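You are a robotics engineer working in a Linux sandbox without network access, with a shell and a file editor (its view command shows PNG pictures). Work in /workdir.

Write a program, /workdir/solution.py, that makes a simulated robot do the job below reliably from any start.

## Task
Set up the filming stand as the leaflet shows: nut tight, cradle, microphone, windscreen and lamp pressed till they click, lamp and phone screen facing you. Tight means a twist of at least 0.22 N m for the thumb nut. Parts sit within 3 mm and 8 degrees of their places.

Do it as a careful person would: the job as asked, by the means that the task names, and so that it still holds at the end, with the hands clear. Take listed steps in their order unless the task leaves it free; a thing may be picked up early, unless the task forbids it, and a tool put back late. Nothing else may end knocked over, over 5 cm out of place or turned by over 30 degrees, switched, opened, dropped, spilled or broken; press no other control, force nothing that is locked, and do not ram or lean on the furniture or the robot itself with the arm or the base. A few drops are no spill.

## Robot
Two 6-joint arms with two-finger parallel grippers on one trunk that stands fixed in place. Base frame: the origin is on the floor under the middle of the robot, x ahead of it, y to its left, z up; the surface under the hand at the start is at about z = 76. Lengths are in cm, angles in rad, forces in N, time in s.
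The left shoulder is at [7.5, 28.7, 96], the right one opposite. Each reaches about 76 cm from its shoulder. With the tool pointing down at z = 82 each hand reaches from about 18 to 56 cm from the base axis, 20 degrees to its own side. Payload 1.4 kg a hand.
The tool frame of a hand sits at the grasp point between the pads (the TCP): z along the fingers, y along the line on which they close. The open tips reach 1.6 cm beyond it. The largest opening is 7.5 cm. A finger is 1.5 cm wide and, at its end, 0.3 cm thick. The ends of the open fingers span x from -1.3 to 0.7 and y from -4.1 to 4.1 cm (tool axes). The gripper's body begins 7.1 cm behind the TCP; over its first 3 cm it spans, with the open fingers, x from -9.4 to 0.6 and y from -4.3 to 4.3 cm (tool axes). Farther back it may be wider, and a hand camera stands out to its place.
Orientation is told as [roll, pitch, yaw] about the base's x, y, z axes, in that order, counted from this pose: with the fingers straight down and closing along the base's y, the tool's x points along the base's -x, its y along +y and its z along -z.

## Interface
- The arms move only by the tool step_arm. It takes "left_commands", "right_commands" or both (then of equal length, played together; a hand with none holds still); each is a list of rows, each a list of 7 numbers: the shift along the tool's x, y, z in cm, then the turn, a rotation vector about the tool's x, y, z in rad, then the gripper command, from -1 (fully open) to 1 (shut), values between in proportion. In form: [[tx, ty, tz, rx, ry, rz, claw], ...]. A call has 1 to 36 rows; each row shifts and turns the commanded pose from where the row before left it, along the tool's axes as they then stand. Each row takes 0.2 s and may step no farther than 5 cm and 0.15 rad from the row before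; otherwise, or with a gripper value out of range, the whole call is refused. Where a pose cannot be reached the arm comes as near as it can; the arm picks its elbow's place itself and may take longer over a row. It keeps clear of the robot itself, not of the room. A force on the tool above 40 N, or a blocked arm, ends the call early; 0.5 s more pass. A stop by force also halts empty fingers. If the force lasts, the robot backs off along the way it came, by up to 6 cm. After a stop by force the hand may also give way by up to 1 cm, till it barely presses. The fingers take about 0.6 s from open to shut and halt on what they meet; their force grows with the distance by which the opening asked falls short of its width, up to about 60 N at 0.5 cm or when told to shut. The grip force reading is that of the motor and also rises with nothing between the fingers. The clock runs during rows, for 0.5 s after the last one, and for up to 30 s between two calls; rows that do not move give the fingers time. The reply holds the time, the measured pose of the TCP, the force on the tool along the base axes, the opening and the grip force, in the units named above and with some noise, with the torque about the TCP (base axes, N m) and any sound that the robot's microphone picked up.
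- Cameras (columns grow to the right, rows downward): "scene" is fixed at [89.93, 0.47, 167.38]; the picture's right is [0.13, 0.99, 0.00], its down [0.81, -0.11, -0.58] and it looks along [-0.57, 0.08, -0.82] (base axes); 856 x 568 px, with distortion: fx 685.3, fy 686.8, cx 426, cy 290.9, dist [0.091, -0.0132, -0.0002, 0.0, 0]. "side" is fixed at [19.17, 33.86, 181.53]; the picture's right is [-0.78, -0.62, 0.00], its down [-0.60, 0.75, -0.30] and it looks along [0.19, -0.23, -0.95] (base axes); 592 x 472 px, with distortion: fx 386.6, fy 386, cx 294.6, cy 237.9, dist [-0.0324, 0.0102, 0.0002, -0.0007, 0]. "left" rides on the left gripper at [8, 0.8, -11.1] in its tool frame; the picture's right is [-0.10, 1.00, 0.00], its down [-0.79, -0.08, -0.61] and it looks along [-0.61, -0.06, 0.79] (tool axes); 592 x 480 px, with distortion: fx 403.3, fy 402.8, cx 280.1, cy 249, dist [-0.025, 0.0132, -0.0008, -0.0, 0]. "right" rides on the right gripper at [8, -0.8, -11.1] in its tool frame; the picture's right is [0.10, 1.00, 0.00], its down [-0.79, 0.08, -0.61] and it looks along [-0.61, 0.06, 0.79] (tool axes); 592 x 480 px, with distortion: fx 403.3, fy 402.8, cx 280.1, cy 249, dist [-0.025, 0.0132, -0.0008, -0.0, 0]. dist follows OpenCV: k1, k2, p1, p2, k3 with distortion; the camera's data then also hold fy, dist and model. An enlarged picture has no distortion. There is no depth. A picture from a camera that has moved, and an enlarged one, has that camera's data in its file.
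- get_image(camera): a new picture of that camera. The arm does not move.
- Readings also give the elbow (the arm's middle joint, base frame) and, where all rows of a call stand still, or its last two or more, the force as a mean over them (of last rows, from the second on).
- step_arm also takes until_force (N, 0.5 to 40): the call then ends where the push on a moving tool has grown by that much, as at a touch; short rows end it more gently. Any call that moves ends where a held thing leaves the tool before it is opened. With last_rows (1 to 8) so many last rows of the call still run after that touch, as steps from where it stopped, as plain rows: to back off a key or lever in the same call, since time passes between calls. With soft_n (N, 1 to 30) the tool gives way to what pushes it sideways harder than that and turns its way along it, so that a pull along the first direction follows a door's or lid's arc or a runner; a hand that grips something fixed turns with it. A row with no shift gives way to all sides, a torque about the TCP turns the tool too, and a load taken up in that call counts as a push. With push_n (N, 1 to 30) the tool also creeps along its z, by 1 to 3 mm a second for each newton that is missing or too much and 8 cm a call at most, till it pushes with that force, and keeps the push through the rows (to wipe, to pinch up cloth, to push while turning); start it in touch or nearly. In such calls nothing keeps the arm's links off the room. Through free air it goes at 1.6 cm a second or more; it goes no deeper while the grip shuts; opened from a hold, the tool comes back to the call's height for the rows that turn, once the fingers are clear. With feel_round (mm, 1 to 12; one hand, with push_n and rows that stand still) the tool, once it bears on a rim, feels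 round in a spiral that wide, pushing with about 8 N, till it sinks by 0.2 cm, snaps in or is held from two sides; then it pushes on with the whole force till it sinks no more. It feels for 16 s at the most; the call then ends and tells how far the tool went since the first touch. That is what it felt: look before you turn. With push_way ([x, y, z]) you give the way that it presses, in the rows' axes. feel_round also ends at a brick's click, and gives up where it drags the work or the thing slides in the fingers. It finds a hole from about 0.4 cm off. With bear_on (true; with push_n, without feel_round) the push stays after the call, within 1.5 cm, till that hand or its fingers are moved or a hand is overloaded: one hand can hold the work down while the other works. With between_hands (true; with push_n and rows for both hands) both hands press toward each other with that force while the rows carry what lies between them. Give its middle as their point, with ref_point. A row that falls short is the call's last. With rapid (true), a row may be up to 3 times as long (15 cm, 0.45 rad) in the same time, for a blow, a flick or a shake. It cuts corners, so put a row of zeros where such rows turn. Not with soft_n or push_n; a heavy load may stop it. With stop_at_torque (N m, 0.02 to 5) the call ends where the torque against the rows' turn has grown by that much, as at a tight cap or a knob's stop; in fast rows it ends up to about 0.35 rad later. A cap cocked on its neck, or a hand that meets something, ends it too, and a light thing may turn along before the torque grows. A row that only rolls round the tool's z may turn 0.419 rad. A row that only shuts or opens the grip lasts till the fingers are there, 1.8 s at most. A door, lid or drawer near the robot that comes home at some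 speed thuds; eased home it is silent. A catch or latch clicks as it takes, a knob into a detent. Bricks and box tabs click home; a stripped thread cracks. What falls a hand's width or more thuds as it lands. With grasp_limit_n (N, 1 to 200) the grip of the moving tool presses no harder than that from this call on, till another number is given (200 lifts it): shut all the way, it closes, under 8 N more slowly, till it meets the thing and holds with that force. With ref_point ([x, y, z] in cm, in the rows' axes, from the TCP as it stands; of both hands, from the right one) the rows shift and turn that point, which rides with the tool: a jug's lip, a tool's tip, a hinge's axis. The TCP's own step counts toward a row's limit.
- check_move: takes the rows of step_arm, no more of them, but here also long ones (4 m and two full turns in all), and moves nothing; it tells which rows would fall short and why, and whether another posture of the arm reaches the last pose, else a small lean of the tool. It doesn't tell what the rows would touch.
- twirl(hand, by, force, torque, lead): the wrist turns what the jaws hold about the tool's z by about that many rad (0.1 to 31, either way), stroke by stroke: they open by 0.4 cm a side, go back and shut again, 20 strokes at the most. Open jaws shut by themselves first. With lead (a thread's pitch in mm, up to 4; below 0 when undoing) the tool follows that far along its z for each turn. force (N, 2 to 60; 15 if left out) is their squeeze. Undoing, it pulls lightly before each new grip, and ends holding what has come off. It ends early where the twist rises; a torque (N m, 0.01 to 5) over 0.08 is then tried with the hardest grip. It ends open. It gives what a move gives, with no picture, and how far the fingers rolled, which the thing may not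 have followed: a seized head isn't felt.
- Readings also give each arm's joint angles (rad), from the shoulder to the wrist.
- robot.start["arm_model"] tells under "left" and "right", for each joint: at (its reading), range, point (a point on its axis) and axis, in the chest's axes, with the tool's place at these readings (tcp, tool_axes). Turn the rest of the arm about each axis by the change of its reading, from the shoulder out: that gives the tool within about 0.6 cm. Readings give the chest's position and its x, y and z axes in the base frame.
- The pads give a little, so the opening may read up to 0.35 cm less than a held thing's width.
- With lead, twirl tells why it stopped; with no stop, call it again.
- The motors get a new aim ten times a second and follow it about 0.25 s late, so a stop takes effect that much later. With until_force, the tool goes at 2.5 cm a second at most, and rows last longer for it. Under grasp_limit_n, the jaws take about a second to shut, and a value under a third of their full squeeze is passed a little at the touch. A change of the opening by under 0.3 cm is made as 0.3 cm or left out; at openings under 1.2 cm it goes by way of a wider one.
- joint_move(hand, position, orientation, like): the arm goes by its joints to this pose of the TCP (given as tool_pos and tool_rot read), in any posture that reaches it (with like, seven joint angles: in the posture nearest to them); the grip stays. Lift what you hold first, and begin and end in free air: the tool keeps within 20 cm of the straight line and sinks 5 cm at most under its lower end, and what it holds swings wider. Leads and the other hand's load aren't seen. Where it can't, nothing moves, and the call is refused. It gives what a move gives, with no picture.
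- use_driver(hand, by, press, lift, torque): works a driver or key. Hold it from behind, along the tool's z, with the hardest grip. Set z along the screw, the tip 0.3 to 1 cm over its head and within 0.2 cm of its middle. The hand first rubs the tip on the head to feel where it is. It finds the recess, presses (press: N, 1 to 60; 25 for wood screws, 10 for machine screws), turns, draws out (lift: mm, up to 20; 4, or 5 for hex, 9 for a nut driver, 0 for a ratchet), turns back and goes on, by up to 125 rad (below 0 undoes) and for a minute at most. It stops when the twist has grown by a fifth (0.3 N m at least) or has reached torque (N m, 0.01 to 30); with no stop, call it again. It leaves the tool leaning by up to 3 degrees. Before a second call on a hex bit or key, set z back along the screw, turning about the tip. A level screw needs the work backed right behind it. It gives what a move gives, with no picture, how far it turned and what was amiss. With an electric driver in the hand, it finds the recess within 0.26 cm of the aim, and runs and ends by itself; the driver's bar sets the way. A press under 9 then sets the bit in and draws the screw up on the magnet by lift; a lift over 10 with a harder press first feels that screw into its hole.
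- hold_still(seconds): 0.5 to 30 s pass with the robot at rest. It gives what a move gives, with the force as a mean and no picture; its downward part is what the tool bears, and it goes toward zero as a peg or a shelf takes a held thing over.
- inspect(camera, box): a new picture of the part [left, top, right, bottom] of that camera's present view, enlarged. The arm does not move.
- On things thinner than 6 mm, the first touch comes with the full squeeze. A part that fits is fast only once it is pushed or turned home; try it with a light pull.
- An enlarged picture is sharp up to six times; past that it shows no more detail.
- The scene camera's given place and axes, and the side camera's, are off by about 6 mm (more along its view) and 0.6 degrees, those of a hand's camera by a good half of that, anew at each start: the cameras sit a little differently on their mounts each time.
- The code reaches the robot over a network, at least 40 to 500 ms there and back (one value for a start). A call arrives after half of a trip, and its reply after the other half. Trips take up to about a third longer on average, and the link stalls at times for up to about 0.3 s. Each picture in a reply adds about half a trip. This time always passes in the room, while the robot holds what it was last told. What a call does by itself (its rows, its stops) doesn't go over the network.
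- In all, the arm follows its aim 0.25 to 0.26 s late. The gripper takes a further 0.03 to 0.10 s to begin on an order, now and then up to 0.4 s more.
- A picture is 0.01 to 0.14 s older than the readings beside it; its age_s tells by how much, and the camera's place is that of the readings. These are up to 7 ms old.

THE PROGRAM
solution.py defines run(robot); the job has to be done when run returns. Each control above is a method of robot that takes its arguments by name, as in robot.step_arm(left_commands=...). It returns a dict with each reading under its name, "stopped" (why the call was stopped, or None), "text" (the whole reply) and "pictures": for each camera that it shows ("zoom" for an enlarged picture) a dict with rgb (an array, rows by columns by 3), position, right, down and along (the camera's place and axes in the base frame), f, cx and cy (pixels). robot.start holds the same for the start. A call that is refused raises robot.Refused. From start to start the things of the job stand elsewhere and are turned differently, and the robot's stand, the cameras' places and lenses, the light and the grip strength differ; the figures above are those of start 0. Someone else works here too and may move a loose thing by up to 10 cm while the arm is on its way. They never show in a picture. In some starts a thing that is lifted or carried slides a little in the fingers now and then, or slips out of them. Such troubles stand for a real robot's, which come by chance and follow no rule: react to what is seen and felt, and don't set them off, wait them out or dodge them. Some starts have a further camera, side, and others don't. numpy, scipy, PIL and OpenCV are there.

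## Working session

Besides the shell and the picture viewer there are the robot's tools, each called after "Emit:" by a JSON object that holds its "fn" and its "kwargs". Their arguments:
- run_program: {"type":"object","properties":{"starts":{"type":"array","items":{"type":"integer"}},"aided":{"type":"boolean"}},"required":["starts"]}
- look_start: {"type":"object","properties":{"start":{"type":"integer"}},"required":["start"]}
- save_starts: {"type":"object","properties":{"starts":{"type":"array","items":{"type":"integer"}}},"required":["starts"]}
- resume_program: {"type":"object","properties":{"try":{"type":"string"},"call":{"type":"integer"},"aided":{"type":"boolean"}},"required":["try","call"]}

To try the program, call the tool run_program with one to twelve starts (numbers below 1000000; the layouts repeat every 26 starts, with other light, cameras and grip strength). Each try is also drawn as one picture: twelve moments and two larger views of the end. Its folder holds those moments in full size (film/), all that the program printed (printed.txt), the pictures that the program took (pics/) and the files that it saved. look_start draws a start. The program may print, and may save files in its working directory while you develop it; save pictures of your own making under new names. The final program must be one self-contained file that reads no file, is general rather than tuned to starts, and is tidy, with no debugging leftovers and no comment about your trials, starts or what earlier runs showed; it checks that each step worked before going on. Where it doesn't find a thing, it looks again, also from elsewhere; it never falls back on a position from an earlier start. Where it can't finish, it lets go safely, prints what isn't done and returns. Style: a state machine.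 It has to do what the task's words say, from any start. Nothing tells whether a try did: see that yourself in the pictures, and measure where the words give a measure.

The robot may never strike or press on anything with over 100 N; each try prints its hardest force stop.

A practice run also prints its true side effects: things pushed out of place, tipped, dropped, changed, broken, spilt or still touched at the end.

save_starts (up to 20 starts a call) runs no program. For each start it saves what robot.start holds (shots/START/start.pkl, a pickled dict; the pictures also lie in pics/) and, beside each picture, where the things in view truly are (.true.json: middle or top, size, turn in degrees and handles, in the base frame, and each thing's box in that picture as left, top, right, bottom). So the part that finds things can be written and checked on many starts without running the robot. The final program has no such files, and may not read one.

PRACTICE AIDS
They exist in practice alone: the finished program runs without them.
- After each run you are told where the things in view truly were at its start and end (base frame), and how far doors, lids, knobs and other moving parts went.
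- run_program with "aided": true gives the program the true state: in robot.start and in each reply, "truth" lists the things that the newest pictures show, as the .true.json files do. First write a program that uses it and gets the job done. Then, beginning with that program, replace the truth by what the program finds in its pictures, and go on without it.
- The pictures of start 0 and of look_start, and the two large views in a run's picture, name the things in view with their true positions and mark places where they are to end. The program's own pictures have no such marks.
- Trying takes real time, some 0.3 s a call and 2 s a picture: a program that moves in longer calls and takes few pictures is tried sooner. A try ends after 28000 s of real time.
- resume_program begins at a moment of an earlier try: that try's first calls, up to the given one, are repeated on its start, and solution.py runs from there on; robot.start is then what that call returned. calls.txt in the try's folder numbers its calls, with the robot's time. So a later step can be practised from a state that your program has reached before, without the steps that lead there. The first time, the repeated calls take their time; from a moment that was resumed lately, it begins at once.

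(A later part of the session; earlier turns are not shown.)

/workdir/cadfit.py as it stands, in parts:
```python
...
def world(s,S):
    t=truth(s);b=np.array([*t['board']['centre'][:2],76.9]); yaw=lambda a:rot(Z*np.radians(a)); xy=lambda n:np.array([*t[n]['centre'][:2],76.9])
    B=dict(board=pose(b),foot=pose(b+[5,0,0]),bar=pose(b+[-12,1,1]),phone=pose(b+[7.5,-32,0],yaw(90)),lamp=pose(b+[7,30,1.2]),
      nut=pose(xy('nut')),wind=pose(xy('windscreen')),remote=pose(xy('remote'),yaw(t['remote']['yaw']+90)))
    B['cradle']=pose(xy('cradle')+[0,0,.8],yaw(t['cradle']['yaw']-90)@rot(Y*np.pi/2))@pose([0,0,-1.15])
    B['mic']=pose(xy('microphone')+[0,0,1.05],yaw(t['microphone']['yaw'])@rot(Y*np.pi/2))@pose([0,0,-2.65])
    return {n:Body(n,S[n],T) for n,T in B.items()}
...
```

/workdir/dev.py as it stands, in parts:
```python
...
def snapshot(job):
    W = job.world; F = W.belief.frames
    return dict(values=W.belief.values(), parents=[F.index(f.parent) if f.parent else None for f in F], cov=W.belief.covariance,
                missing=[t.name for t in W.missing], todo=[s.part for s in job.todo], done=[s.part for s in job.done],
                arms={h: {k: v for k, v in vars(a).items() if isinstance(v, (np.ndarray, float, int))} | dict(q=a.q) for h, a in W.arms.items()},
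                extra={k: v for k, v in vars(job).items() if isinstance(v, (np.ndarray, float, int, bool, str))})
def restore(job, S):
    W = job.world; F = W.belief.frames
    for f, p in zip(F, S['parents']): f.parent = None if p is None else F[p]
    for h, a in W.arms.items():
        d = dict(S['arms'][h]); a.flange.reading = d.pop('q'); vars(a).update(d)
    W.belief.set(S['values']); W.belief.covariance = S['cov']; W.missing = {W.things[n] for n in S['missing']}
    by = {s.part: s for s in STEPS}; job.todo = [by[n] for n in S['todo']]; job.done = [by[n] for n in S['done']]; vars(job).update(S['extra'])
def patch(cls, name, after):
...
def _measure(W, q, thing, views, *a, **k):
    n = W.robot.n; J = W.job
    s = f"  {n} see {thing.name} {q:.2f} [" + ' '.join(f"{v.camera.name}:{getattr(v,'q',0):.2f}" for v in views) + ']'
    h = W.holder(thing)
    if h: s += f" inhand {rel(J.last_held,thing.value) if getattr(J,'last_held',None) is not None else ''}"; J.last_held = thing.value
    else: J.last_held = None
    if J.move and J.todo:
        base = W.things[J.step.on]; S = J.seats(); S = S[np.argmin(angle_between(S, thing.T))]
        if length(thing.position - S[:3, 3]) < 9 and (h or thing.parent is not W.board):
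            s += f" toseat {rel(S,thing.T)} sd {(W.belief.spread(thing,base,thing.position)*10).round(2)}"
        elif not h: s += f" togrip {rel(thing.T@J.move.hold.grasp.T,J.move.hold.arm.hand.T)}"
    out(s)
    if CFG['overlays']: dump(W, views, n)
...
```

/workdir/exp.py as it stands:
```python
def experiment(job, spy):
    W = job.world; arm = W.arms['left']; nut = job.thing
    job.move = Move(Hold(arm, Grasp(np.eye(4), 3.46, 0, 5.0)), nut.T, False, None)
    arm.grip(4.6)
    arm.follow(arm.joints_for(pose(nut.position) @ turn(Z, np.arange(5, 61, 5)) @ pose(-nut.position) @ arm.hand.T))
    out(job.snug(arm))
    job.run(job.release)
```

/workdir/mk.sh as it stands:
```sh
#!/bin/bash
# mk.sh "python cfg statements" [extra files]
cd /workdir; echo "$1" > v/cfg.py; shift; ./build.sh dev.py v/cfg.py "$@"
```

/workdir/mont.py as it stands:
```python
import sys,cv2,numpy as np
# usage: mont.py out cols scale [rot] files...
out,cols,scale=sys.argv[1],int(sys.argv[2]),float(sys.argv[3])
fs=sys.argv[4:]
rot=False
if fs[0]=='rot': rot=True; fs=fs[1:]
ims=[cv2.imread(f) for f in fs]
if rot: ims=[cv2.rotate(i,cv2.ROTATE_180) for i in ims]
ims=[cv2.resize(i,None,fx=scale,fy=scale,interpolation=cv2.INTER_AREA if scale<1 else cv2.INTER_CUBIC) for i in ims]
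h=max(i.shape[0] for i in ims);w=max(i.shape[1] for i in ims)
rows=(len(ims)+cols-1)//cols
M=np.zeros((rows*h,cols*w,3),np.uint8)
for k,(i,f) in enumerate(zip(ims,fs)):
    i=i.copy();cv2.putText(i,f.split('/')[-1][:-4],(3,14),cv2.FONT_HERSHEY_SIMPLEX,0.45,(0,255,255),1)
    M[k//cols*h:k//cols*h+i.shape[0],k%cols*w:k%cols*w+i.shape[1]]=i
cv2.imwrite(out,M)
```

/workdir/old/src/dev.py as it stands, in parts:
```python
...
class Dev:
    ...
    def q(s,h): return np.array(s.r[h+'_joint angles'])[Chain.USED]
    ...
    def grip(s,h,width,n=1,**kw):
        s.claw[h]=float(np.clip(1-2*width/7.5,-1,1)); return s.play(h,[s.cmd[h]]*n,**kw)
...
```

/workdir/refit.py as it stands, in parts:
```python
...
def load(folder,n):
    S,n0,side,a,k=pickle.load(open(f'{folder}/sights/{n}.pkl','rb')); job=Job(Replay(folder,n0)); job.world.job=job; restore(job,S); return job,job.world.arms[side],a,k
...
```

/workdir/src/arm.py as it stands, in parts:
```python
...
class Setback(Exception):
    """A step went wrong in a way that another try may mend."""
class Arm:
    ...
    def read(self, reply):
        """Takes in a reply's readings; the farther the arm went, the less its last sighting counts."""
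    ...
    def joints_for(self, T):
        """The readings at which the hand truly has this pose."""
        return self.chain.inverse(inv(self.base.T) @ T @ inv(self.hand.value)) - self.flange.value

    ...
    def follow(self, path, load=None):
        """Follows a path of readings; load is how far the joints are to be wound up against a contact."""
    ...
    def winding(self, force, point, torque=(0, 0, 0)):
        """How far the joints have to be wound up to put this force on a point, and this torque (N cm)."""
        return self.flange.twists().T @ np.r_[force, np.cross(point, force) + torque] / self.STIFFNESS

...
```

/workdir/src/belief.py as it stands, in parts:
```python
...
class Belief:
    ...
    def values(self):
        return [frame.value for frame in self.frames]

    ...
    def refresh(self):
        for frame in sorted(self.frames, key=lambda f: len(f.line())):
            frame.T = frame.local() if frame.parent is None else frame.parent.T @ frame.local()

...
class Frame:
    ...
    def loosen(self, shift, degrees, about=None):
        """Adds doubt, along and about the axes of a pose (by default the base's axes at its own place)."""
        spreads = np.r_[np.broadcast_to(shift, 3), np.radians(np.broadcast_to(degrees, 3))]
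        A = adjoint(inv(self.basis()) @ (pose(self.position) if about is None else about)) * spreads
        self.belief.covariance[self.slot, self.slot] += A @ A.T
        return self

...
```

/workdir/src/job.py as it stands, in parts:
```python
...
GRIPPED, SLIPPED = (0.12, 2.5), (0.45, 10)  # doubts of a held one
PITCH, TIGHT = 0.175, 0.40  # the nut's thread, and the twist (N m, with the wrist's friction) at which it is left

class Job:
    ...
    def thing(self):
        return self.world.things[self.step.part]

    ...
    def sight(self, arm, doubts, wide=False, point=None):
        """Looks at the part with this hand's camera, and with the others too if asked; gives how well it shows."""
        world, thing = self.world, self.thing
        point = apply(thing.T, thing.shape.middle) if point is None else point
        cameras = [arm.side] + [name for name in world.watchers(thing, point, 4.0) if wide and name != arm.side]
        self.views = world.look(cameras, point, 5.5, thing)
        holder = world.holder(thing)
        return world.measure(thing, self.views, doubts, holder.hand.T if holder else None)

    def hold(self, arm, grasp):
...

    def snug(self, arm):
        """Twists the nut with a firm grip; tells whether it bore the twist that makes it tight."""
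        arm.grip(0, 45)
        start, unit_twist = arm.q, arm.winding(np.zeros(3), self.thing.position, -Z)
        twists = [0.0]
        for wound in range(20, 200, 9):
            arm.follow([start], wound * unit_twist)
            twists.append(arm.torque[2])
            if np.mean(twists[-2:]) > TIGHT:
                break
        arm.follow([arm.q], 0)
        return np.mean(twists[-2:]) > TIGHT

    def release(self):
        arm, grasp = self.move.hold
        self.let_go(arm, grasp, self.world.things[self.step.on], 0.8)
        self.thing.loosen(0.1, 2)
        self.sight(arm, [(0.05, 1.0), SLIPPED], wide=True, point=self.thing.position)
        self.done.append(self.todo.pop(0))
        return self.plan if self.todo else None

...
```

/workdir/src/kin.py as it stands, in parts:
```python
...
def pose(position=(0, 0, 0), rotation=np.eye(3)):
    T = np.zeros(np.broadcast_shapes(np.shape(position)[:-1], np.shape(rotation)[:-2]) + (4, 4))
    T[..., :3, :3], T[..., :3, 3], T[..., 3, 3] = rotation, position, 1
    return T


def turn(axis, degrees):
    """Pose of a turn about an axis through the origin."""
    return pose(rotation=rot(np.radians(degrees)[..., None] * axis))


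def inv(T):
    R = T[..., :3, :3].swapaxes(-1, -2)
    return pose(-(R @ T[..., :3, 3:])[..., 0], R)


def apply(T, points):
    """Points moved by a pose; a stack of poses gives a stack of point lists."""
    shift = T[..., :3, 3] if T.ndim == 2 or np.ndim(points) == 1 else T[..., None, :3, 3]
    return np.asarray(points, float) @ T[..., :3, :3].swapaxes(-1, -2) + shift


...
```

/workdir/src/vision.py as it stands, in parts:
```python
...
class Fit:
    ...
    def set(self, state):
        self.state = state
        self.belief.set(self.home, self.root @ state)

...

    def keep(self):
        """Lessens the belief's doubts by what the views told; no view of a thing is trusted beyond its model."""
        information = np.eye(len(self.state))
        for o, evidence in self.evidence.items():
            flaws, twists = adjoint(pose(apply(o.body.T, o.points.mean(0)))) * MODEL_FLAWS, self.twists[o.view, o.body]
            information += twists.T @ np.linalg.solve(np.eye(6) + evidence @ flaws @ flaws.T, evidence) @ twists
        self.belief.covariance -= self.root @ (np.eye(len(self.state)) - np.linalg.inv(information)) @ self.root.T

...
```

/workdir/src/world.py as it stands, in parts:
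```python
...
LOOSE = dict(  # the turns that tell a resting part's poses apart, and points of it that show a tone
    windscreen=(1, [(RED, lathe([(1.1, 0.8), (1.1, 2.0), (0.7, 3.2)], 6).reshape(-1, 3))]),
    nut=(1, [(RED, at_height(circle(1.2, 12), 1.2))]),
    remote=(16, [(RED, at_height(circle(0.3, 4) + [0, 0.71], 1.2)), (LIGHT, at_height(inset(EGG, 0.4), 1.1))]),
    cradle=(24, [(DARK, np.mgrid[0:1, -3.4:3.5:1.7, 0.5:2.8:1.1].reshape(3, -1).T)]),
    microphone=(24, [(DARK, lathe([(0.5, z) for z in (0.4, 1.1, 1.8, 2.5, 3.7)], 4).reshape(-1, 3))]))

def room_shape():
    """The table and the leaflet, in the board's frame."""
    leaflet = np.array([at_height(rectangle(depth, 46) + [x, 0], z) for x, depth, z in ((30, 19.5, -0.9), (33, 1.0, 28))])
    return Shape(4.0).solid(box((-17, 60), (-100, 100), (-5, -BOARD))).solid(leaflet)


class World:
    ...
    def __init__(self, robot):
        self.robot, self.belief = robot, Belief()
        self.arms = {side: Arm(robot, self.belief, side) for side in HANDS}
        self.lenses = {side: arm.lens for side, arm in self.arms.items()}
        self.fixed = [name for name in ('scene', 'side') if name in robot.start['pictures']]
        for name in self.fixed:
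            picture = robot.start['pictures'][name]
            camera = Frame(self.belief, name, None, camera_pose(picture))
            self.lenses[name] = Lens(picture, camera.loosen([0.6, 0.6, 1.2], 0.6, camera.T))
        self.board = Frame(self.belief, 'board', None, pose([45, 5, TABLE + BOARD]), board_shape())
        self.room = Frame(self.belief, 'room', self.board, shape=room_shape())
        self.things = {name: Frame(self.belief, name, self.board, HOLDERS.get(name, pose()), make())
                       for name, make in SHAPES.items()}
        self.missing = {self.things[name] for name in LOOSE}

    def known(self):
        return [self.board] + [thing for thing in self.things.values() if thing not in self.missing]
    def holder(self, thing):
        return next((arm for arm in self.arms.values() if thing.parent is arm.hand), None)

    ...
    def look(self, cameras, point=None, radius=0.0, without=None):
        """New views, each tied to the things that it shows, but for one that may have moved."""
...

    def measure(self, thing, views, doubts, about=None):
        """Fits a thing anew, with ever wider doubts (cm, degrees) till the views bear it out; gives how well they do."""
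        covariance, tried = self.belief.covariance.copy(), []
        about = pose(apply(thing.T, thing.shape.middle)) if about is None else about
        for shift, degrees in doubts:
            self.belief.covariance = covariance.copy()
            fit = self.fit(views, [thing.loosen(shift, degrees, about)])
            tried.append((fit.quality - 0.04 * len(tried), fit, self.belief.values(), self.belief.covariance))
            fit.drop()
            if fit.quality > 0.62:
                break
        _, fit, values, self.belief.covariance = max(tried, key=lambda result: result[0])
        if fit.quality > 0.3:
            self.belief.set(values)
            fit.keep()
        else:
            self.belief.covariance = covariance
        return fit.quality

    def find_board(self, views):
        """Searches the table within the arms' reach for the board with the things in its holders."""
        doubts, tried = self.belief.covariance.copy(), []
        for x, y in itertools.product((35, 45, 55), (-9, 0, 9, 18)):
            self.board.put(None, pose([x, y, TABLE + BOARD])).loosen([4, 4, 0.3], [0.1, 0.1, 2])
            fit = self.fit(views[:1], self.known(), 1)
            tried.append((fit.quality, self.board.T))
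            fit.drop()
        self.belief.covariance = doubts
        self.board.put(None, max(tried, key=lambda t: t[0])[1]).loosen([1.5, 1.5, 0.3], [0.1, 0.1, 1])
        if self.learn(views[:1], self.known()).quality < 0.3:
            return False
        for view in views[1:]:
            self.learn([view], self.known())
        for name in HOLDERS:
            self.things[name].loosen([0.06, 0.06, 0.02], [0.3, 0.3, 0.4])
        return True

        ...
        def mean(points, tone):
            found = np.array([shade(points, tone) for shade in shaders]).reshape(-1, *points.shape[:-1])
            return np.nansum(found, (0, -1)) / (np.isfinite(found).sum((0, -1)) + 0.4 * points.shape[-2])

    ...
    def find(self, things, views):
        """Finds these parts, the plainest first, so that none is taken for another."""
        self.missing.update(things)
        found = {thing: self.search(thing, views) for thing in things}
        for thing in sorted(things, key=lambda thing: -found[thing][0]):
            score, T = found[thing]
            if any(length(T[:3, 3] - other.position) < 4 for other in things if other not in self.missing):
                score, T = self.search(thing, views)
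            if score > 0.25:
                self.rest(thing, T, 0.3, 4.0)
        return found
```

```bash
cd /workdir && cat > lg.sh <<'E'
#!/bin/bash
# lg.sh run [from] [to] : compact log
f=$(ls -d /workdir/runs/$1*/ | head -1)log.txt
sed 's/ sd \[.*//; s/\[\([a-z]*:[0-9.]* *\)*\] //; s/  */ /g; s/\[ /[/g' $f | sed -n "${2:-1},${3:-999}p" | cut -c1-${W:-200}
E
chmod +x lg.sh; ./lg.sh 020 1 95
```

```text
 240 grip left 0.0 45 -> 3.39 42.1
 241 push rows 1 F [2.5 -1. 0.2] M [0.02 0.06 0.12] w 3.39 off [0.2 -0. -10.7]
 242 push rows 1 F [1.6 -1.2 0.6] M [0. 0. 0.17] w 3.39 off [0.2 -0. -10.7]
 243 push rows 1 F [-0.7 0.3 0.4] M [0.08 -0.08 0.21] w 3.39 off [0.2 -0. -10.7]
 244 push rows 1 F [2.1 -1.3 -4.4] M [0.11 -0.04 0.23] w 3.39 off [0.2 -0. -10.7]
 245 push rows 1 F [0.6 0. -0.6] M [-0.05 0.02 0.26] w 3.39 off [0.2 -0. -10.7]
 246 push rows 1 F [-2.2 1.1 0.7] M [0. -0.01 0.31] w 3.39 off [0.2 -0. -10.7]
 247 push rows 1 F [-1. 1.4 0.5] M [-0.03 0.11 0.33] w 3.39 off [0.2 -0. -10.7]
 248 push rows 1 F [-1.3 1.3 0.4] M [-0.12 0.16 0.29] w 3.39 off [0.2 -0. -10.7]
 249 push rows 1 F [2.2 -0.7 0.2] M [-0.06 0.13 0.34] w 3.39 off [0.2 -0. -10.7]
 250 push rows 1 F [2.3 -0.3 0.2] M [-0.09 0.19 0.27] w 3.39 off [0.2 -0. -10.7]
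 251 push rows 1 F [-0.8 1.1 0.7] M [-0.14 0.17 0.31] w 3.39 off [0.2 -0. -10.7]
 252 push rows 1 F [-0.6 2.2 0. ] M [-0.15 0.19 0.35] w 3.39 off [0.2 -0. -10.7]
 253 push rows 1 F [2.4 -0.1 -0.6] M [-0.12 0.2 0.35] w 3.39 off [0.2 -0. -10.7]
 254 push rows 1 F [3.8 0.9 0.7] M [-0.19 0.25 0.34] w 3.39 off [0.2 -0. -10.7]
 255 push rows 1 F [2.8 1.1 0.7] M [-0.25 0.25 0.33] w 3.39 off [0.2 -0. -10.7]
 256 push rows 1 F [1.2 1.9 -0.8] M [-0.24 0.3 0.37] w 3.39 off [0.2 -0. -10.7]
 257 push rows 1 F [0. 2.1 -1.1] M [-0.23 0.28 0.35] w 3.39 off [0.2 -0. -10.7]
 258 push rows 1 F [1. 2.3 -0.3] M [-0.26 0.26 0.34] w 3.39 off [0.2 -0. -10.7]
 259 push rows 1 F [3.4 2.5 -0.4] M [-0.31 0.24 0.37] w 3.39 off [0.2 -0. -10.7]
 260 push rows 1 F [-0.3 4. 0.3] M [-0.27 0.19 0.4 ] w 3.39 off [0.2 -0. -10.7]
 261 push rows 1 F [-3.2 1.3 0.3] M [0.04 -0.01 -0.04] w 3.39 off [0.2 -0. -10.7]
False
== 261 nut release clock 483 real 494 cpu 1
 267 see nut 0.70 toseat [-0.1 -0. -10.6]mm [0. -0.3 -1.3]
== 267 cradle plan clock 486 real 501 cpu 2
 route R3.2[-1.2 1.6 1.6] [30. -24.8 78.6] h97 l12 > [31.9 4.5 78.6] h62 l12 _ L3.2[-1.1 -3.2 1.6] [29.5 0.3 78.5] h-178 l0 > [48.3 -11.5 85. ] h-2 l90 cost 10.5
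== 267 cradle pick clock 486 real 504 cpu 5
 271 see cradle 0.58 togrip [-2.2 1.5 -69.5]mm [-0.3 0.4 0.7]
 272 settle True in 1 err [-0.8 -0.2 0.3] 0.1deg margin 0.67
 273 see cradle 0.59 togrip [0.5 0.3 -23.9]mm [0.4 0.1 0. ]
 274 settle True in 1 err [-0.2 -0.5 -0.7] 0.3deg margin 0.63
 275 see cradle 0.59 togrip [1.3 -0.7 0.3]mm [0.4 -0.2 -0. ]
 275 settle True in 0 err [0.8 -1.1 -0.5] 0.4deg margin 0.63
 276 grip right 0.0 45 -> 3.13 41.8
 278 see cradle 0.48 inhand 
== 278 cradle plan clock 512 real 531 cpu 7
 route R3.2[-1. 1.6 1.6] [29.6 -24.9 81.4] h101 l12 > [45.4 -11.2 100.8] h81 l59 ^ L1.6[0. -3.3 2.1] [41.4 -9.3 103. ] h-17 l52 > [30.4 6.9 98.3] h-72 l67 ^ R1.6[-0. 3. 2.5] [32. 1.3 96.1] h50 l63 > [
== 278 cradle hand_over clock 512 real 534 cpu 10
 287 see cradle 0.60 inhand [1. 0.5 -0.3]mm [-0.1 -0.4 0.4]
 289 settle False in 2 err [1.5 0.3 -1.9] 0.2deg margin 0.72
 290 see cradle 0.61 inhand [0.3 -0.2 -3.1]mm [-0.4 0. 0.2]
 291 settle True in 1 err [-0.2 1.1 -0.4] 0.4deg margin 0.70
 292 see cradle 0.64 inhand [-0.2 0.6 -0.4]mm [0.3 0.2 0. ]
 294 settle True in 2 err [0.1 -0. 0.6] 0.2deg margin 0.70
 295 grip left 0.0 45 -> 1.54 44.2
 300 see cradle 0.59 inhand [16.2 40.2 19.6]mm [61.4 74.9 -60.6]
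== 300 cradle plan clock 548 real 594 cpu 14
 route L1.6[-0. -3.2 2. ] [41.7 -8.8 102.7] h-19 l53 > [30.6 6.9 98.2] h-72 l66 ^ R1.6[-0. 3. 2.5] [32. 1.3 96.1] h50 l63 > [49.4 -11.2 85.9] h88 l15 cost 11.4
== 300 cradle hand_over clock 548 real 595 cpu 15
 307 see cradle 0.48 inhand [0.1 1.3 -1.6]mm [-0.3 -0.2 -0.3]
 308 settle True in 1 err [-1.2 0.6 1.2] 0.6deg margin 0.54
 309 see cradle 0.44 inhand [-0. 0.1 -0.2]mm [-0.1 -0. 0.1]
 310 settle True in 1 err [-0.3 0.7 0.4] 0.2deg margin 0.60
 311 see cradle 0.43 inhand [-0. 0.1 -0.1]mm [-0. -0. 0.]
 311 settle True in 0 err [-1.2 0.4 -0.3] 0.2deg margin 0.60
 312 grip right 0.0 45 -> 1.54 45.6
 317 see cradle 0.51 inhand [0.2 -1.2 1.4]mm [105.8 -0.6 -0.7]
== 317 cradle plan clock 584 real 655 cpu 18
 route R1.6[0. 2.8 2.5] [32.3 1.6 95.9] h51 l65 > [49.3 -11. 85.9] h86 l16 cost 2.2
== 317 cradle seat clock 584 real 655 cpu 19
 322 see cradle 0.53 inhand [-0.2 -0.6 -0.4]mm [-0.3 0.7 -0.2] toseat [-4.7 -3.1 39.1]mm [-0.3 1.3 -0.2]
 326 settle False in 4 err [0. -0.7 -2.6] 0.5deg margin 0.43
 329 see cradle 0.54 inhand [0.1 0.2 0.2]mm [-0.1 -0.1 0.3] toseat [0. -0.1 9.1]mm [-0.2 -0. 0.1]
 331 settle False in 2 err [0.3 0.3 -2.5] 0.6deg margin 0.43
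 332 push rows 4 F [1.9 0.4 2.1] M [-0.02 0.04 0.03] w 1.54 off [0.3 -0.5 -0.6]
 333 see cradle 0.41 inhand [-0.1 -0.1 -0.1]mm [-0.1 -0. -0.2] toseat [-0.4 0.1 -0.1]mm [-0.2 -0. -0.5]
== 333 cradle press clock 613 real 705 cpu 22
 334 push rows 4 F [0.9 -0.2 6.5] M [0.36 0.06 0.03] w 1.54 off [0. 0.1 -0.7]
 335 push rows 4 F [-2. -1.1 5.8] M [0.43 -0.03 0. ] w 1.54 off [0.6 0.6 -1.6]
 336 push rows 4 F [1.1 0.2 11.9] M [0.2 0.1 -0.04] w 1.54 off [0.8 1.4 -2.4]
 337 push rows 4 F [0. -0.4 10.8] M [0.41 -0.1 -0.07] w 1.54 off [1.3 0.4 -2.7]
 338 push rows 4 F [1.1 0.3 20.1] M [0.47 0.12 -0.05] w 1.54 off [2.2 1.2 -3.9]
 339 push rows 4 F [-1.4 0.4 22.2] M [0.4 0.1 -0.04] w 1.54 off [2.8 2.6 -5. ]
 340 push rows 4 F [0.1 0.3 24.2] M [0.57 -0.01 -0.01] w 1.54 off [5.1 2.5 -6.8]
 341 push rows 4 F [-1.1 -0.4 27.3] M [0.67 -0.04 0.05] w 1.54 off [5.9 4.5 -11.8]
 342 push rows 6 F [0.9 0.1 3.1] M [-0.03 0.03 -0.02] w 1.54 off [0.5 -0.8 -0.1]
 345 see cradle 0.50 inhand [-0.2 0.2 0.3]mm [-0.2 0.5 -0.1] toseat [-0.1 0.6 -0. ]mm [-0.3 0.1 -0.6]
 !! SETBACK it did not click
== 345 cradle recover clock 628 real 756 cpu 23
 346 grip right 0.0 45 -> 1.54 45.3
== 346 cradle plan clock 631 real 761 cpu 23
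 route R1.6[-0. 2.8 2.6] [49.2 -11.2 85.9] h89 l16 > [49.3 -11.1 85.9] h90 l15 cost 2.3
== 346 cradle seat clock 631 real 761 cpu 23
 349 see cradle 0.53 inhand [0.2 0.1 0.1]mm [-0.1 -0.4 0.3] toseat [-1.5 0.2 41. ]mm [-0.1 -0.1 0. ]
 352 settle True in 3 err [0.3 0.2 -1.6] 0.3deg margin 0.41
 355 see cradle 0.54 inhand [-0.1 0. 0. ]mm [0. 0.1 -0.2] toseat [-1. 0.3 10.3]mm [0.2 0.2 0.1]
 357 settle False in 2 err [-1.4 -0.3 -2.4] 0.3deg margin 0.41
 358 push rows 4 F [0.7 -0.5 2.5] M [0.08 -0.03 -0.02] w 1.54 off [0.6 -0.9 -0.4]
 361 see cradle 0.50 inhand [-0.1 0. 0.1]mm [0.1 0.5 -0.1] toseat [0.1 -0.6 0.1]mm [0.1 0.1 -0.1]
== 361 cradle press clock 642 real 791 cpu 27
 362 push rows 4 F [-0.7 -1.9 5.5] M [0.4 -0.07 0.02] w 1.54 off [0.5 -0.3 -0.6]
 363 push rows 4 F [-3.1 -1.8 6.5] M [0.4 -0.1 -0.02] w 1.54 off [0.6 -0. -1.1]
 364 push rows 4 F [2. 0.5 12.9] M [0.07 -0.08 0.04] w 1.54 off [0.9 0. -2.1]
 365 push rows 4 F [-1.6 -0.8 13.1] M [0.4 -0.12 -0.04] w 1.54 off [1.6 0.5 -2.7]
```

```bash
cd /workdir && ./lg.sh 020 96 | tail -22; ls runs/020_start1/ov | tail -12; python3 mont.py v/a.jpg 3 0.85 runs/020_start1/ov/0345_*.jpg
```

```text
 route R1.6[-0. 2.8 2.6] [49.4 -11. 86. ] h90 l15 > [49.3 -11.1 85.9] h93 l15 cost 2.3
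== 399 cradle seat clock 690 real 926 cpu 33
 402 see cradle 0.54 inhand [0.1 0.1 0.1]mm [-0.2 -0.6 0.2] toseat [-0.5 0. 38.6]mm [-0.2 -0.6 -0. ]
 406 settle False in 4 err [-3.7 -1.6 -1.2] 0.5deg margin 0.38
 409 see cradle 0.54 inhand [-0.1 0. 0.1]mm [0.1 0.2 -0.1] toseat [2.9 3. 10.7]mm [0.2 -0.4 -0.2]
 411 settle False in 2 err [0.9 0.1 -0.3] 0.7deg margin 0.39
 412 push rows 5 F [-0.2 0.3 0.9] M [-0.02 0.02 -0.01] w 1.54 off [0.2 0.3 -0.5]
 413 see cradle 0.45 inhand [0. -0.2 -0.1]mm [-0.1 -0.1 -0.1] toseat [-0.1 0.7 -0.1]mm [-0.1 -0.2 -0.3]
== 413 cradle press clock 702 real 950 cpu 35
 414 push rows 4 F [2. -0.8 7.4] M [0.42 -0.06 -0.03] w 1.54 off [0.3 1.1 -0.9]
 415 push rows 4 F [1.3 -1.4 8.4] M [0.4 -0.06 0.03] w 1.54 off [0.8 0.8 -1.3]
 416 push rows 4 F [0.5 0.2 10. ] M [0.26 -0.05 0.02] w 1.54 off [0.8 1.5 -1.4]
 417 push rows 4 F [-2.6 -0.8 10.5] M [0.38 -0.1 -0.02] w 1.54 off [2.1 1.6 -2.2]
 418 push rows 4 F [0.1 0.1 15.8] M [0.5 -0.11 -0.01] w 1.54 off [1.8 1.5 -2.9]
 419 push rows 4 F [0.3 -0.1 20. ] M [0.61 -0.15 -0.05] w 1.54 off [2. 1.6 -3.8]
 420 push rows 4 F [-1.7 0.4 21.9] M [0.52 -0.2 -0.02] w 1.54 off [3. 4.6 -5.4]
 421 push rows 4 F [-1.6 -0.7 26.6] M [0.66 -0.26 0.02] w 1.54 off [5.3 4.2 -9.6]
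 422 push rows 6 F [0.8 0.3 0.9] M [-0.03 0.01 -0.03] w 1.54 off [-1.1 -0.7 1. ]
 425 see cradle 0.51 inhand [-0.2 0. 0.1]mm [-0.1 0.5 -0.1] toseat [-1.2 -0.7 0.1]mm [-0.5 0.6 -0.5]
 !! SETBACK it did not click
== 425 cradle recover clock 718 real 1003 cpu 37
== 425 end clock 718 real 1003 cpu 37
0398_left.jpg
0398_right.jpg
0398_scene.jpg
0402_left.jpg
0402_right.jpg
0409_left.jpg
0409_right.jpg
0409_scene.jpg
0413_right.jpg
0425_left.jpg
0425_right.jpg
0425_scene.jpg
```

View /workdir/v/a.jpg

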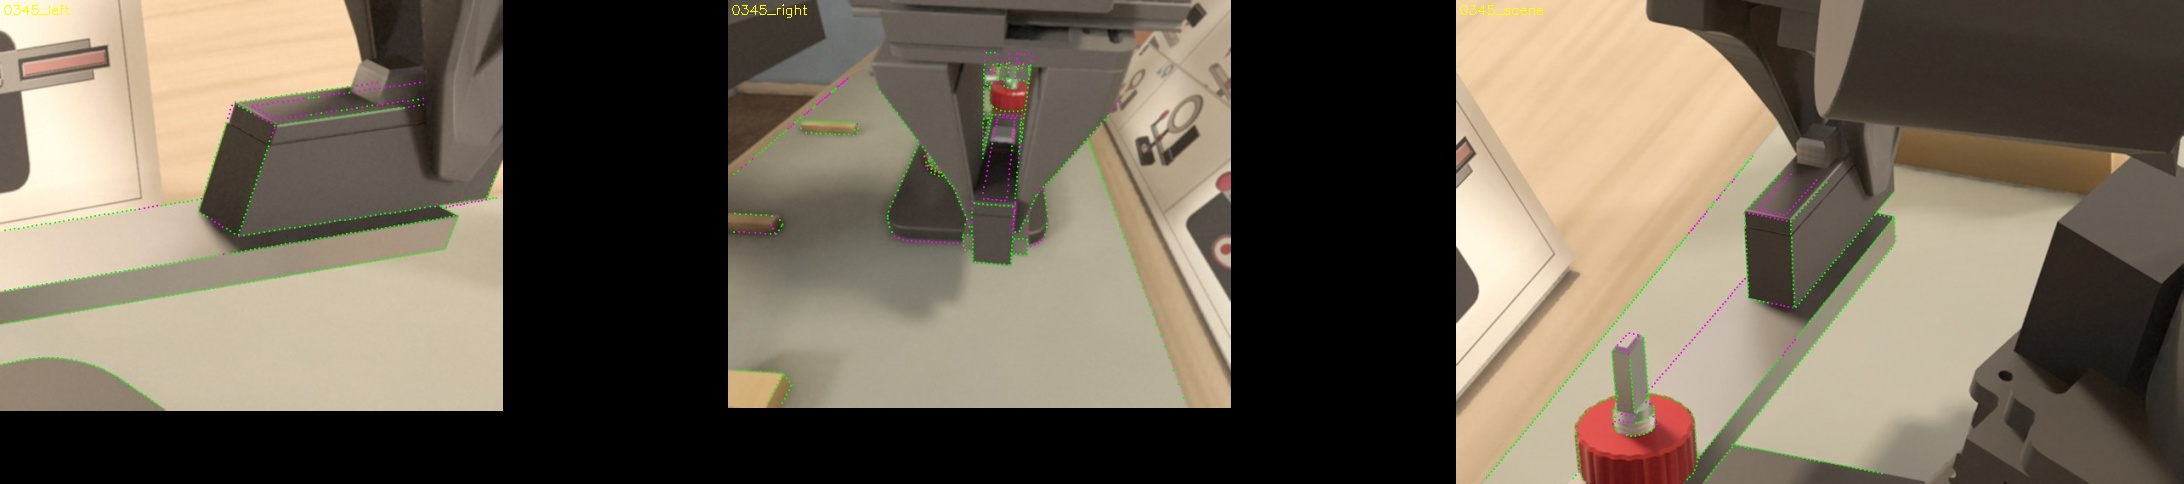

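```bash
cd /workdir && cat refit.py; python3 - <<'E'
def sub(path, a, b):
    s=open(path).read(); assert s.count(a)==1, (path, a, s.count(a)); open(path,'w').write(s.replace(a,b))
s=open('src/world.py').read()
a=s.index("    def measure(self"); b=s.index("    def find_board")
s=s[:a]+'''    def trials(self, thing, views, doubts, about, twin):
        """Fits a thing with ever wider doubts (cm, degrees) till the views bear it out; leaves the belief as it was."""
        belief, home, covariance, tried = self.belief, self.belief.values(), self.belief.covariance, []
        for shift, degrees in doubts:
            belief.covariance, thing.value = covariance.copy(), thing.value @ twin
            belief.refresh()
            fit = self.fit(views, [thing.loosen(shift, degrees, about)])
            tried.append(Trial(fit.quality - 0.04 * len(tried), fit, belief.values(), belief.covariance))
            belief.set(home)
            if fit.quality > 0.62:
                break
        belief.covariance = covariance
        return max(tried, key=lambda trial: trial.merit)

    def measure(self, thing, views, doubts, about=None):
        """Fits a thing anew; gives how well the views bear it out, and whether it turned out to lie end for end."""
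        about = pose(apply(thing.T, thing.shape.middle)) if about is None else about
        best, turned = self.trials(thing, views, doubts, about, np.eye(4)), False
        if thing.name in TWINS and self.votes[thing] < 150:
            twin = self.trials(thing, views, doubts, about, TWINS[thing.name])
            votes = self.votes[thing] + best.fit.support(thing) - twin.fit.support(thing)
            turned = votes < 0 and twin.fit.quality > 0.3
            best, self.votes[thing] = (twin, -votes) if turned else (best, max(votes, 0))
        if best.fit.quality > 0.3:
            self.belief.covariance = best.covariance
            self.belief.set(best.values)
            best.fit.keep()
        return best.fit.quality, turned

'''+s[b:]
s=s.replace('''def room_shape():''','''TWINS = dict(cradle=pose(3.16 * Z) @ turn(X, 180), microphone=pose(4.02 * Z) @ turn(X, 180), remote=turn(Z, 180))
Trial = namedtuple('Trial', 'merit fit values covariance')


def room_shape():''').replace("]))\n\n\nTWINS","]))\nTWINS")
s=s.replace("""        self.missing = {self.things[name] for name in LOOSE}
""","""        self.missing = {self.things[name] for name in LOOSE}
        self.votes = dict.fromkeys(self.things.values(), 0.0)  # by how much each part's pose is ahead of its twin
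""")
s=s.replace("""        self.missing.update(things)
""","""        self.missing.update(things)
        self.votes.update(dict.fromkeys(things, 0.0))
""")
open('src/world.py','w').write(s)
sub('src/vision.py','''    def keep(self):''','''    def support(self, body):
        """How many more of a thing's edge points are borne out than would be by chance."""
        got, of = self.shares.get(body, (0, 0))
        return got - 0.3 * of

    def keep(self):''')
sub('src/job.py','''        return world.measure(thing, self.views, doubts, holder.hand.T if holder else None)
''','''        quality, turned = world.measure(thing, views, doubts, holder.hand.T if holder else None)
        if turned:
            raise Setback('it lies the other way round')
        return quality
''')
sub('src/job.py',"self.views = world.look(","views = world.look(")
s=open('src/job.py').read()
a=s.index("    def snug(self"); b=s.index("    def release(self")
s=s[:a]+'''    def snug(self, arm):
        """Twists the nut with a firm grip; tells whether it bore the twist that makes it tight."""
        arm.grip(0, 45)
        axis, twists = pose(self.thing.position), [0.0]
        while len(twists) < 20 and np.mean(twists[-2:]) < TIGHT:
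            wound = arm.winding(np.zeros(3), axis[:3, 3], -min(25 + 8 * len(twists), 52) * Z)
            arm.follow(arm.joints_for(axis @ turn(Z, [-0.6, -1.2]) @ inv(axis) @ arm.hand.T), wound)
            twists.append(arm.torque[2])
        arm.follow([arm.q], 0)
        return np.mean(twists[-2:]) >= TIGHT

'''+s[b:]
s=s.replace("0.175, 0.40","0.175, 0.38")
open('src/job.py','w').write(s)
d=open('dev.py').read()
d=d.replace('''s = f"  {n} see {thing.name} {q:.2f} ["''','''s = f"  {n} see {thing.name} {q[0]:.2f}{' TURNED' if q[1] else ''}{' v%.0f' % W.votes[thing] if thing.name in TWINS else ''} ["''')
d=d.replace("missing=[t.name for t in W.missing],","missing=[t.name for t in W.missing], votes={t.name: v for t, v in W.votes.items()},")
d=d.replace("    by = {s.part","    W.votes.update({W.things[n]: v for n, v in S.get('votes', {}).items()})\n    by = {s.part")
open('dev.py','w').write(d)
E
```

```text
# refit.py run n... : replays Job.sight offline; overlays to v/ov
exec(open('tools.py').read())
_d=open('dev.py').read(); exec(_d[:_d.index('_sight = Job.sight')].replace("def overlay(","def overlay2(").replace("overlay(v, W","overlay2(v, W").replace("'ov'","'v/ov'").replace("f'ov/","f'v/ov/"))
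out=print
class Replay:
    def __init__(s,folder,n): s.folder,s.n,s.start,s.Refused=folder,n,pickle.load(open(f'{folder}/start.pkl','rb')),Exception
    def pic(s):
        s.n+=1; p=pickle.load(open(f'{s.folder}/raw/{s.n}.pkl','rb')); p['rgb']=cv2.imdecode(p['rgb'],1); return p
    def inspect(s,camera,box): return dict(pictures=dict(zoom=s.pic()))
    def get_image(s,camera): return dict(pictures={camera:s.pic()})
def load(folder,n):
    S,n0,side,a,k=pickle.load(open(f'{folder}/sights/{n}.pkl','rb')); job=Job(Replay(folder,n0)); job.world.job=job; restore(job,S); return job,job.world.arms[side],a,k
if __name__=='__main__':
    folder=glob.glob(f'runs/{sys.argv[1]}*')[0]
    for n in sys.argv[2:]:
        job,arm,a,k=load(folder,n); job.move=Move(Hold(arm,Grasp(pose(),0,0)),None,0,None); job.sight(arm,*a,**k)
```

```bash
cd /workdir && sed -i 's/; job.sight(arm,\*a,\*\*k)/\n        try: job.sight(arm,*a,**k)\n        except Setback: pass/' refit.py && sed -i 's/^ *try: job.sight/        try: job.sight/' refit.py && python3 refit.py 020 271 273 275 278 287 290 300 307 322 345 | cut -c1-110; python3 mont.py v/a.jpg 3 0.8 v/ov/0271_*.jpg v/ov/0278_*.jpg v/ov/0273_*.jpg
```

```text
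  271 see cradle 0.61 TURNED v2 [right:0.58] togrip [-79.6  -3.1  17.2]mm [74.7 59.7 60.9]
  273 see cradle 0.66 TURNED v9 [right:0.69] togrip [-35.  -10.4  16.1]mm [74.8 60.5 60.1]
  275 see cradle 0.66 TURNED v8 [right:0.67] togrip [-11.4 -14.7  15.1]mm [74.8 60.3 60. ]
  278 see cradle 0.58 TURNED v11 [right:0.74] inhand 
  287 see cradle 0.74 TURNED v99 [left:0.68 right:0.47 scene:0.47 side:0.55] inhand [ 0.3  0.2 31.5]mm [-179.9
  290 see cradle 0.72 TURNED v12 [left:0.69] inhand [ 0.5 -0.3 28.1]mm [179.5   0.3  -0.4]
  300 see cradle 0.77 TURNED v77 [left:0.77 right:0.60 scene:0.45] inhand [22.7 10.  19.2]mm [-76.9  63.2  78.
  307 see cradle 0.64 TURNED v43 [right:0.55 left:0.50 side:0.46] inhand [-0.3 -0.8 32.5]mm [-179.5    0.    -
  322 see cradle 0.64 TURNED v31 [right:0.60 left:0.05] inhand [ 0.4 -2.2 27. ]mm [179.8   0.2   0.1] toseat [
  345 see cradle 0.62 TURNED v32 [right:0.53 left:0.82 scene:0.71] inhand [-0.1  0.6 32.2]mm [180.   -0.2  -0.
```

View /workdir/v/a.jpg

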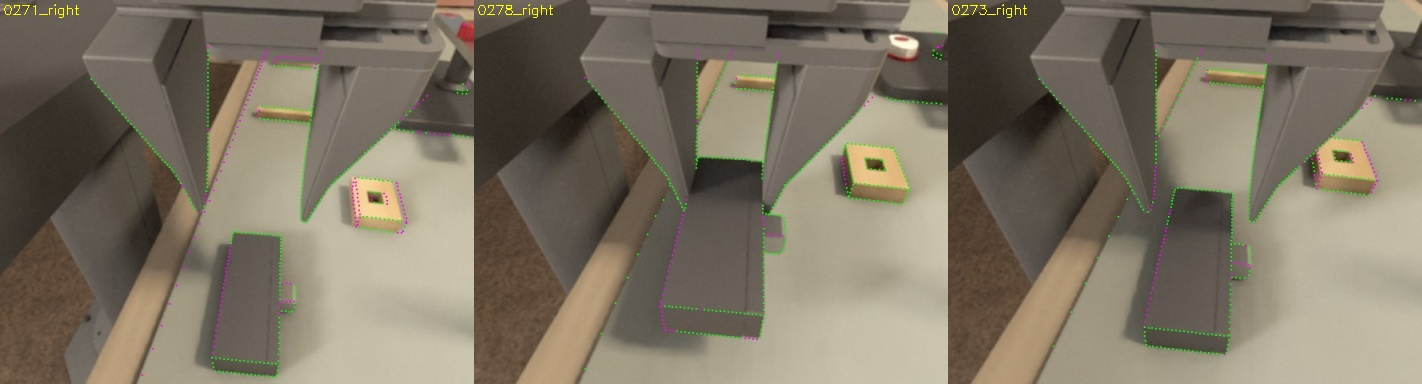

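```bash
cd /workdir && ./mk.sh "CFG.update(resume=('/workdir/runs/019_start1',237))" exp.py
```

```text
(no output)
```

Emit:
{"fn": "resume_program", "kwargs": {"try": "019_start1", "call": 237}}

```text
start 1: the program ran to its end; ended at 778 s after 263 calls; force stops 0; side effects: rig cradle is still touched; picture: runs/021_start1/film.png
truly, at the start (base frame, cm): shutter remote middle [38.5, -27.2, 77.5], turned -168.0 degrees; cross bar middle [30.0, 4.0, 78.4], turned -90.0 degrees; pink phone middle [49.5, -27.0, 84.2], turned 0.0 degrees; thumb nut middle [44.1, -19.3, 77.6], turned 135.0 degrees; phone cradle middle [30.4, -26.4, 77.7], turned -86.0 degrees; microphone middle [45.0, 27.9, 77.9], turned 15.0 degrees; foam windscreen middle [31.0, 31.3, 78.9], turned -55.0 degrees; small ring lamp middle [49.0, 35.0, 87.6], turned -90.0 degrees; filming stand work board middle [42.0, 5.0, 78.0], turned -90.0 degrees; filming stand foot middle [47.0, 5.0, 82.6], turned -90.0 degrees
truly, at the end (base frame, cm): shutter remote middle [44.2, 4.9, 78.9], turned -91.0 degrees; cross bar middle [49.8, 3.0, 83.4], turned -91.0 degrees; pink phone middle [49.5, -27.0, 84.2], turned 0.0 degrees; thumb nut middle [49.8, 5.0, 84.6], turned -170.0 degrees; phone cradle middle [49.6, -8.8, 86.3], turned 89.0 degrees; microphone middle [44.8, 28.4, 78.0], turned 105.0 degrees; foam windscreen middle [31.0, 31.3, 78.9], turned -55.0 degrees; small ring lamp middle [49.0, 35.0, 87.6], turned -90.0 degrees; filming stand foot middle [47.0, 5.0, 82.6], turned -90.0 degrees; filming stand work board middle [42.0, 5.0, 78.0], turned -90.0 degrees; leaflet middle [72.0, 5.0, 89.3], turned -90.0 degrees
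cradle: it lies the other way round
cradle: it does not go into its place
cradle: it does not go into its place
cradle: it does not go into its place
```

```bash
cd /workdir && ./lg.sh 021 1 22 | cut -c1-90; ./lg.sh 021 23 | grep -n -E 'route|==' | head -14; ./lg.sh 021 | awk '/cradle seat/{c++} c==1' | head -32
```

```text
 240 grip left 0.0 45 -> 3.39 42.1
 241 push rows 2 F [-0.7 0.2 0.2] M [0.02 0.06 0.35] w 3.39 off [0.2 -0. -10.7]
 242 push rows 2 F [-2.6 0.7 1. ] M [0. 0.03 0.4 ] w 3.39 off [0.2 -0. -10.7]
 243 push rows 2 F [-3.5 1.1 0. ] M [0. 0.08 0.42] w 3.39 off [0.2 -0. -10.7]
 244 push rows 1 F [-2.8 0.9 0. ] M [0.13 -0.27 0.17] w 3.39 off [0.2 -0. -10.7]
True
== 244 nut release clock 467 real 17 cpu 1
 250 see nut 0.68 toseat [-0.1 0. -10.6]mm [-0.1 -0.3 -1.3]
== 250 cradle plan clock 470 real 24 cpu 2
 route R3.2[-1.2 1.6 1.6] [30. -24.8 78.6] h97 l12 > [31.9 4.5 78.6] h62 l12 _ L3.2[-1.1 -
== 250 cradle pick clock 470 real 28 cpu 6
 254 see cradle 0.63 TURNED v3 togrip [4. -0.7 -71.6]mm [-36.7 0.4 -175.4]
 !! SETBACK it lies the other way round
== 254 cradle recover clock 488 real 38 cpu 6
== 254 cradle plan clock 488 real 38 cpu 6
 route R3.2[-1.2 -1.6 1.6] [30. -24.7 78.6] h97 l12 > [32.4 3.9 78.6] h31 l12 _ L3.2[-1.1 
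== 254 cradle pick clock 488 real 44 cpu 12
 256 see cradle 0.63 v5 togrip [-1.8 1. -70.3]mm [0.1 0.3 0.9]
 257 settle True in 1 err [-1.2 1.1 -0.9] 0.6deg margin 0.68
 258 see cradle 0.65 v13 togrip [-0.2 0.5 -22.3]mm [-0.2 -0.1 0.1]
 259 settle True in 1 err [-1.1 -0.3 -0.7] 0.3deg margin 0.64
 260 see cradle 0.66 v23 togrip [0.7 0.3 0.2]mm [-0.2 0.1 0.1]
4:== 263 cradle plan clock 504 real 60 cpu 14
5: route R3.2[-1.2 -1.5 1.6] [29.6 -24.9 81.5] h99 l11 > [32.4 3.9 78.5] h31 l12 _ L3.2[-1.1 -3.2 1.6] [33.9 4.7 78.5] h178 l0 > [48.5 -11.5 85.1] h-1 l90 cost 10.0
6:== 263 cradle set_down clock 504 real 62 cpu 16
10:== 271 cradle plan clock 521 real 82 cpu 18
11: route L3.2[-1.1 -3.2 1.6] [33.8 4.6 78.5] h173 l1 > [48.4 -11.5 85. ] h-1 l90 cost 5.0
12:== 271 cradle pick clock 521 real 82 cpu 18
21:== 290 cradle plan clock 552 real 111 cpu 22
22: route L3.2[-1.1 -3.2 1.6] [33.6 4.7 81.6] h-180 l1 > [48.5 -11.5 85. ] h-1 l90 cost 4.8
23:== 290 cradle seat clock 552 real 112 cpu 22
56:== 364 cradle recover clock 638 real 335 cpu 33
58:== 365 cradle plan clock 640 real 340 cpu 33
59: route L3.2[-1.1 -3.2 1.6] [48.4 -11.7 85.9] h-0 l91 > [48.5 -11.6 85. ] h-1 l89 cost 4.6
60:== 365 cradle seat clock 640 real 340 cpu 33
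93:== 432 cradle recover clock 708 real 515 cpu 42
== 290 cradle seat clock 552 real 112 cpu 22
 295 see cradle 0.90 v167 inhand [0.3 -0.3 0.1]mm [0.1 -0.2 -0.1] toseat [-1.5 -2.5 36.2]mm [-0.2 -0.1 -1.2]
 298 settle True in 3 err [0.5 0.4 -0.8] 0.4deg margin 0.28
 301 see cradle 0.85 v167 inhand [-0.1 0.2 0. ]mm [-0. -0. 0.1] toseat [0.6 0.4 10.8]mm [-0.1 -0.2 -0.3]
 303 settle False in 2 err [0.7 0.3 -0.6] 0.5deg margin 0.29
 304 push rows 5 F [-1. 2.9 3.5] M [0.03 -0.03 -0.01] w 3.13 off [-0.3 -2.5 8. ]
 305 push rows 20 F [0.7 -1.6 -0.5] M [0.03 0. 0. ] w 3.13 off [-0.6 -2.7 8.6]
 308 see cradle 0.80 v167 inhand [0.2 0.7 0. ]mm [0.1 0. 0.4] toseat [0.8 -1. 8. ]mm [-0. -0.5 -0.2]
 312 settle False in 4 err [-1.2 0.3 -0.4] 0.8deg margin 0.27
 315 see cradle 0.82 v167 inhand [-0.3 -0.4 0. ]mm [-0. -0.1 -0.3] toseat [-0.9 1. 9.9]mm [0.6 -0.7 0.4]
 317 settle False in 2 err [-0.8 -0.3 -0.1] 1.0deg margin 0.28
 318 push rows 5 F [-2.2 3.3 3. ] M [0.11 0.01 -0.01] w 3.13 off [1.9 -0.7 7.6]
 319 push rows 20 F [0. 0.1 0.3] M [0.08 -0.01 -0.03] w 3.13 off [-0.1 -2.3 8.2]
 322 see cradle 0.84 v167 inhand [-0. -0. 0.]mm [0. -0.1 -0. ] toseat [0.5 -1.6 8. ]mm [-0.2 -0.6 -0.3]
 326 settle False in 4 err [0.1 -0.7 0.6] 1.3deg margin 0.28
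 329 see cradle 0.86 v167 inhand [-0.1 -0.1 0. ]mm [-0. 0. -0.] toseat [0.1 -0.8 10.9]mm [-0.2 -1.2 -0. ]
 331 settle False in 2 err [-0.6 0.4 -1.1] 1.0deg margin 0.27
 332 push rows 4 F [0.2 1.7 2.4] M [0.08 0.03 -0.01] w 3.13 off [1.4 -0.2 7.1]
 333 push rows 20 F [0.3 -1. -0.7] M [0.03 0.03 0.06] w 3.13 off [-0.6 -2.1 7.9]
 336 see cradle 0.83 v167 inhand [-0. 0. 0.]mm [0. 0. 0.] toseat [-0.1 -1.4 7.8]mm [-0.3 -0.5 0.2]
 340 settle False in 4 err [-0.3 -1.7 1.9] 1.1deg margin 0.27
 343 see cradle 0.86 v167 inhand [-0. 0. 0.]mm [-0. 0. 0.] toseat [0. -1.9 12.1]mm [-0.1 -0.9 0.5]
 345 settle False in 2 err [-1.2 -0.4 -0.2] 1.0deg margin 0.27
 346 push rows 5 F [-1.8 2.9 4.2] M [0.1 0. -0.01] w 3.13 off [1. -0.3 6.7]
 347 push rows 20 F [0.2 0.7 0. ] M [0.03 0.03 -0.01] w 3.13 off [-0.3 -1.8 7.6]
 350 see cradle 0.83 v167 inhand [-0. 0. 0.]mm [0. -0. -0.] toseat [-0.3 -1.3 7.7]mm [-0.8 -0.8 0.1]
 354 settle False in 4 err [-0.1 -1.8 2.9] 1.8deg margin 0.27
 357 see cradle 0.87 v167 inhand [0. -0. -0.]mm [0. 0. -0.1] toseat [0.2 -1.9 12.9]mm [-0.9 -1.2 0.4]
 359 settle False in 2 err [-0.9 -0.1 -0.7] 0.9deg margin 0.27
 360 push rows 4 F [-1.5 0.8 2.4] M [0.15 0.01 0. ] w 3.13 off [1.5 -0.5 7.5]
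 361 push rows 20 F [1.6 -1.4 -0.8] M [0.08 -0.03 0.01] w 3.13 off [-0.8 -2.4 8.1]
 364 see cradle 0.85 v167 inhand [-0.1 0.1 0. ]mm [-0. -0.1 0.1] toseat [-0.3 -1.5 7.8]mm [-1.1 -1.1 0.3]
```

```bash
cd /workdir && ./lg.sh 021 | tail -9; python3 - <<'E'
import pickle,cv2,glob,numpy as np
ims=[]
for n in (362,363,364):
    p=pickle.load(open(f'/workdir/runs/021_start1/raw/{n}.pkl','rb')); im=cv2.imdecode(p['rgb'],1)[:,:,::-1]
    im=cv2.resize(im,None,fx=480/im.shape[0],fy=480/im.shape[0]); ims.append(cv2.rotate(im,cv2.ROTATE_180) if n<364 else im)
cv2.imwrite('/workdir/v/b.jpg',np.hstack(ims))
E
python3 mont.py v/a.jpg 3 1 runs/021_start1/ov/0364_*.jpg
```

```text
 491 settle True in 2 err [0.3 -0.4 1. ] 0.6deg margin 0.27
 494 see cradle 0.85 v167 inhand [-0.1 -0.2 -0. ]mm [-0. 0.1 -0.1] toseat [-1. -1.3 13.1]mm [-0. -0.3 0.3]
 495 settle True in 1 err [-0.4 -0.5 0.4] 0.5deg margin 0.27
 496 push rows 6 F [-0.5 1.6 2.2] M [0.08 -0.02 0.01] w 3.13 off [1.1 -2.9 8.6]
 497 push rows 20 F [0.1 -0.6 0.2] M [-0.02 0.01 0.03] w 3.13 off [-1.4 -5. 12.7]
 500 see cradle 0.87 v167 inhand [0.1 0.2 0. ]mm [0. 0.1 0.1] toseat [0. -3.7 12.8]mm [-1.9 -0.7 -0.3]
 !! SETBACK it does not go into its place
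== 500 cradle recover clock 777 real 688 cpu 51
== 500 end clock 777 real 688 cpu 51
```

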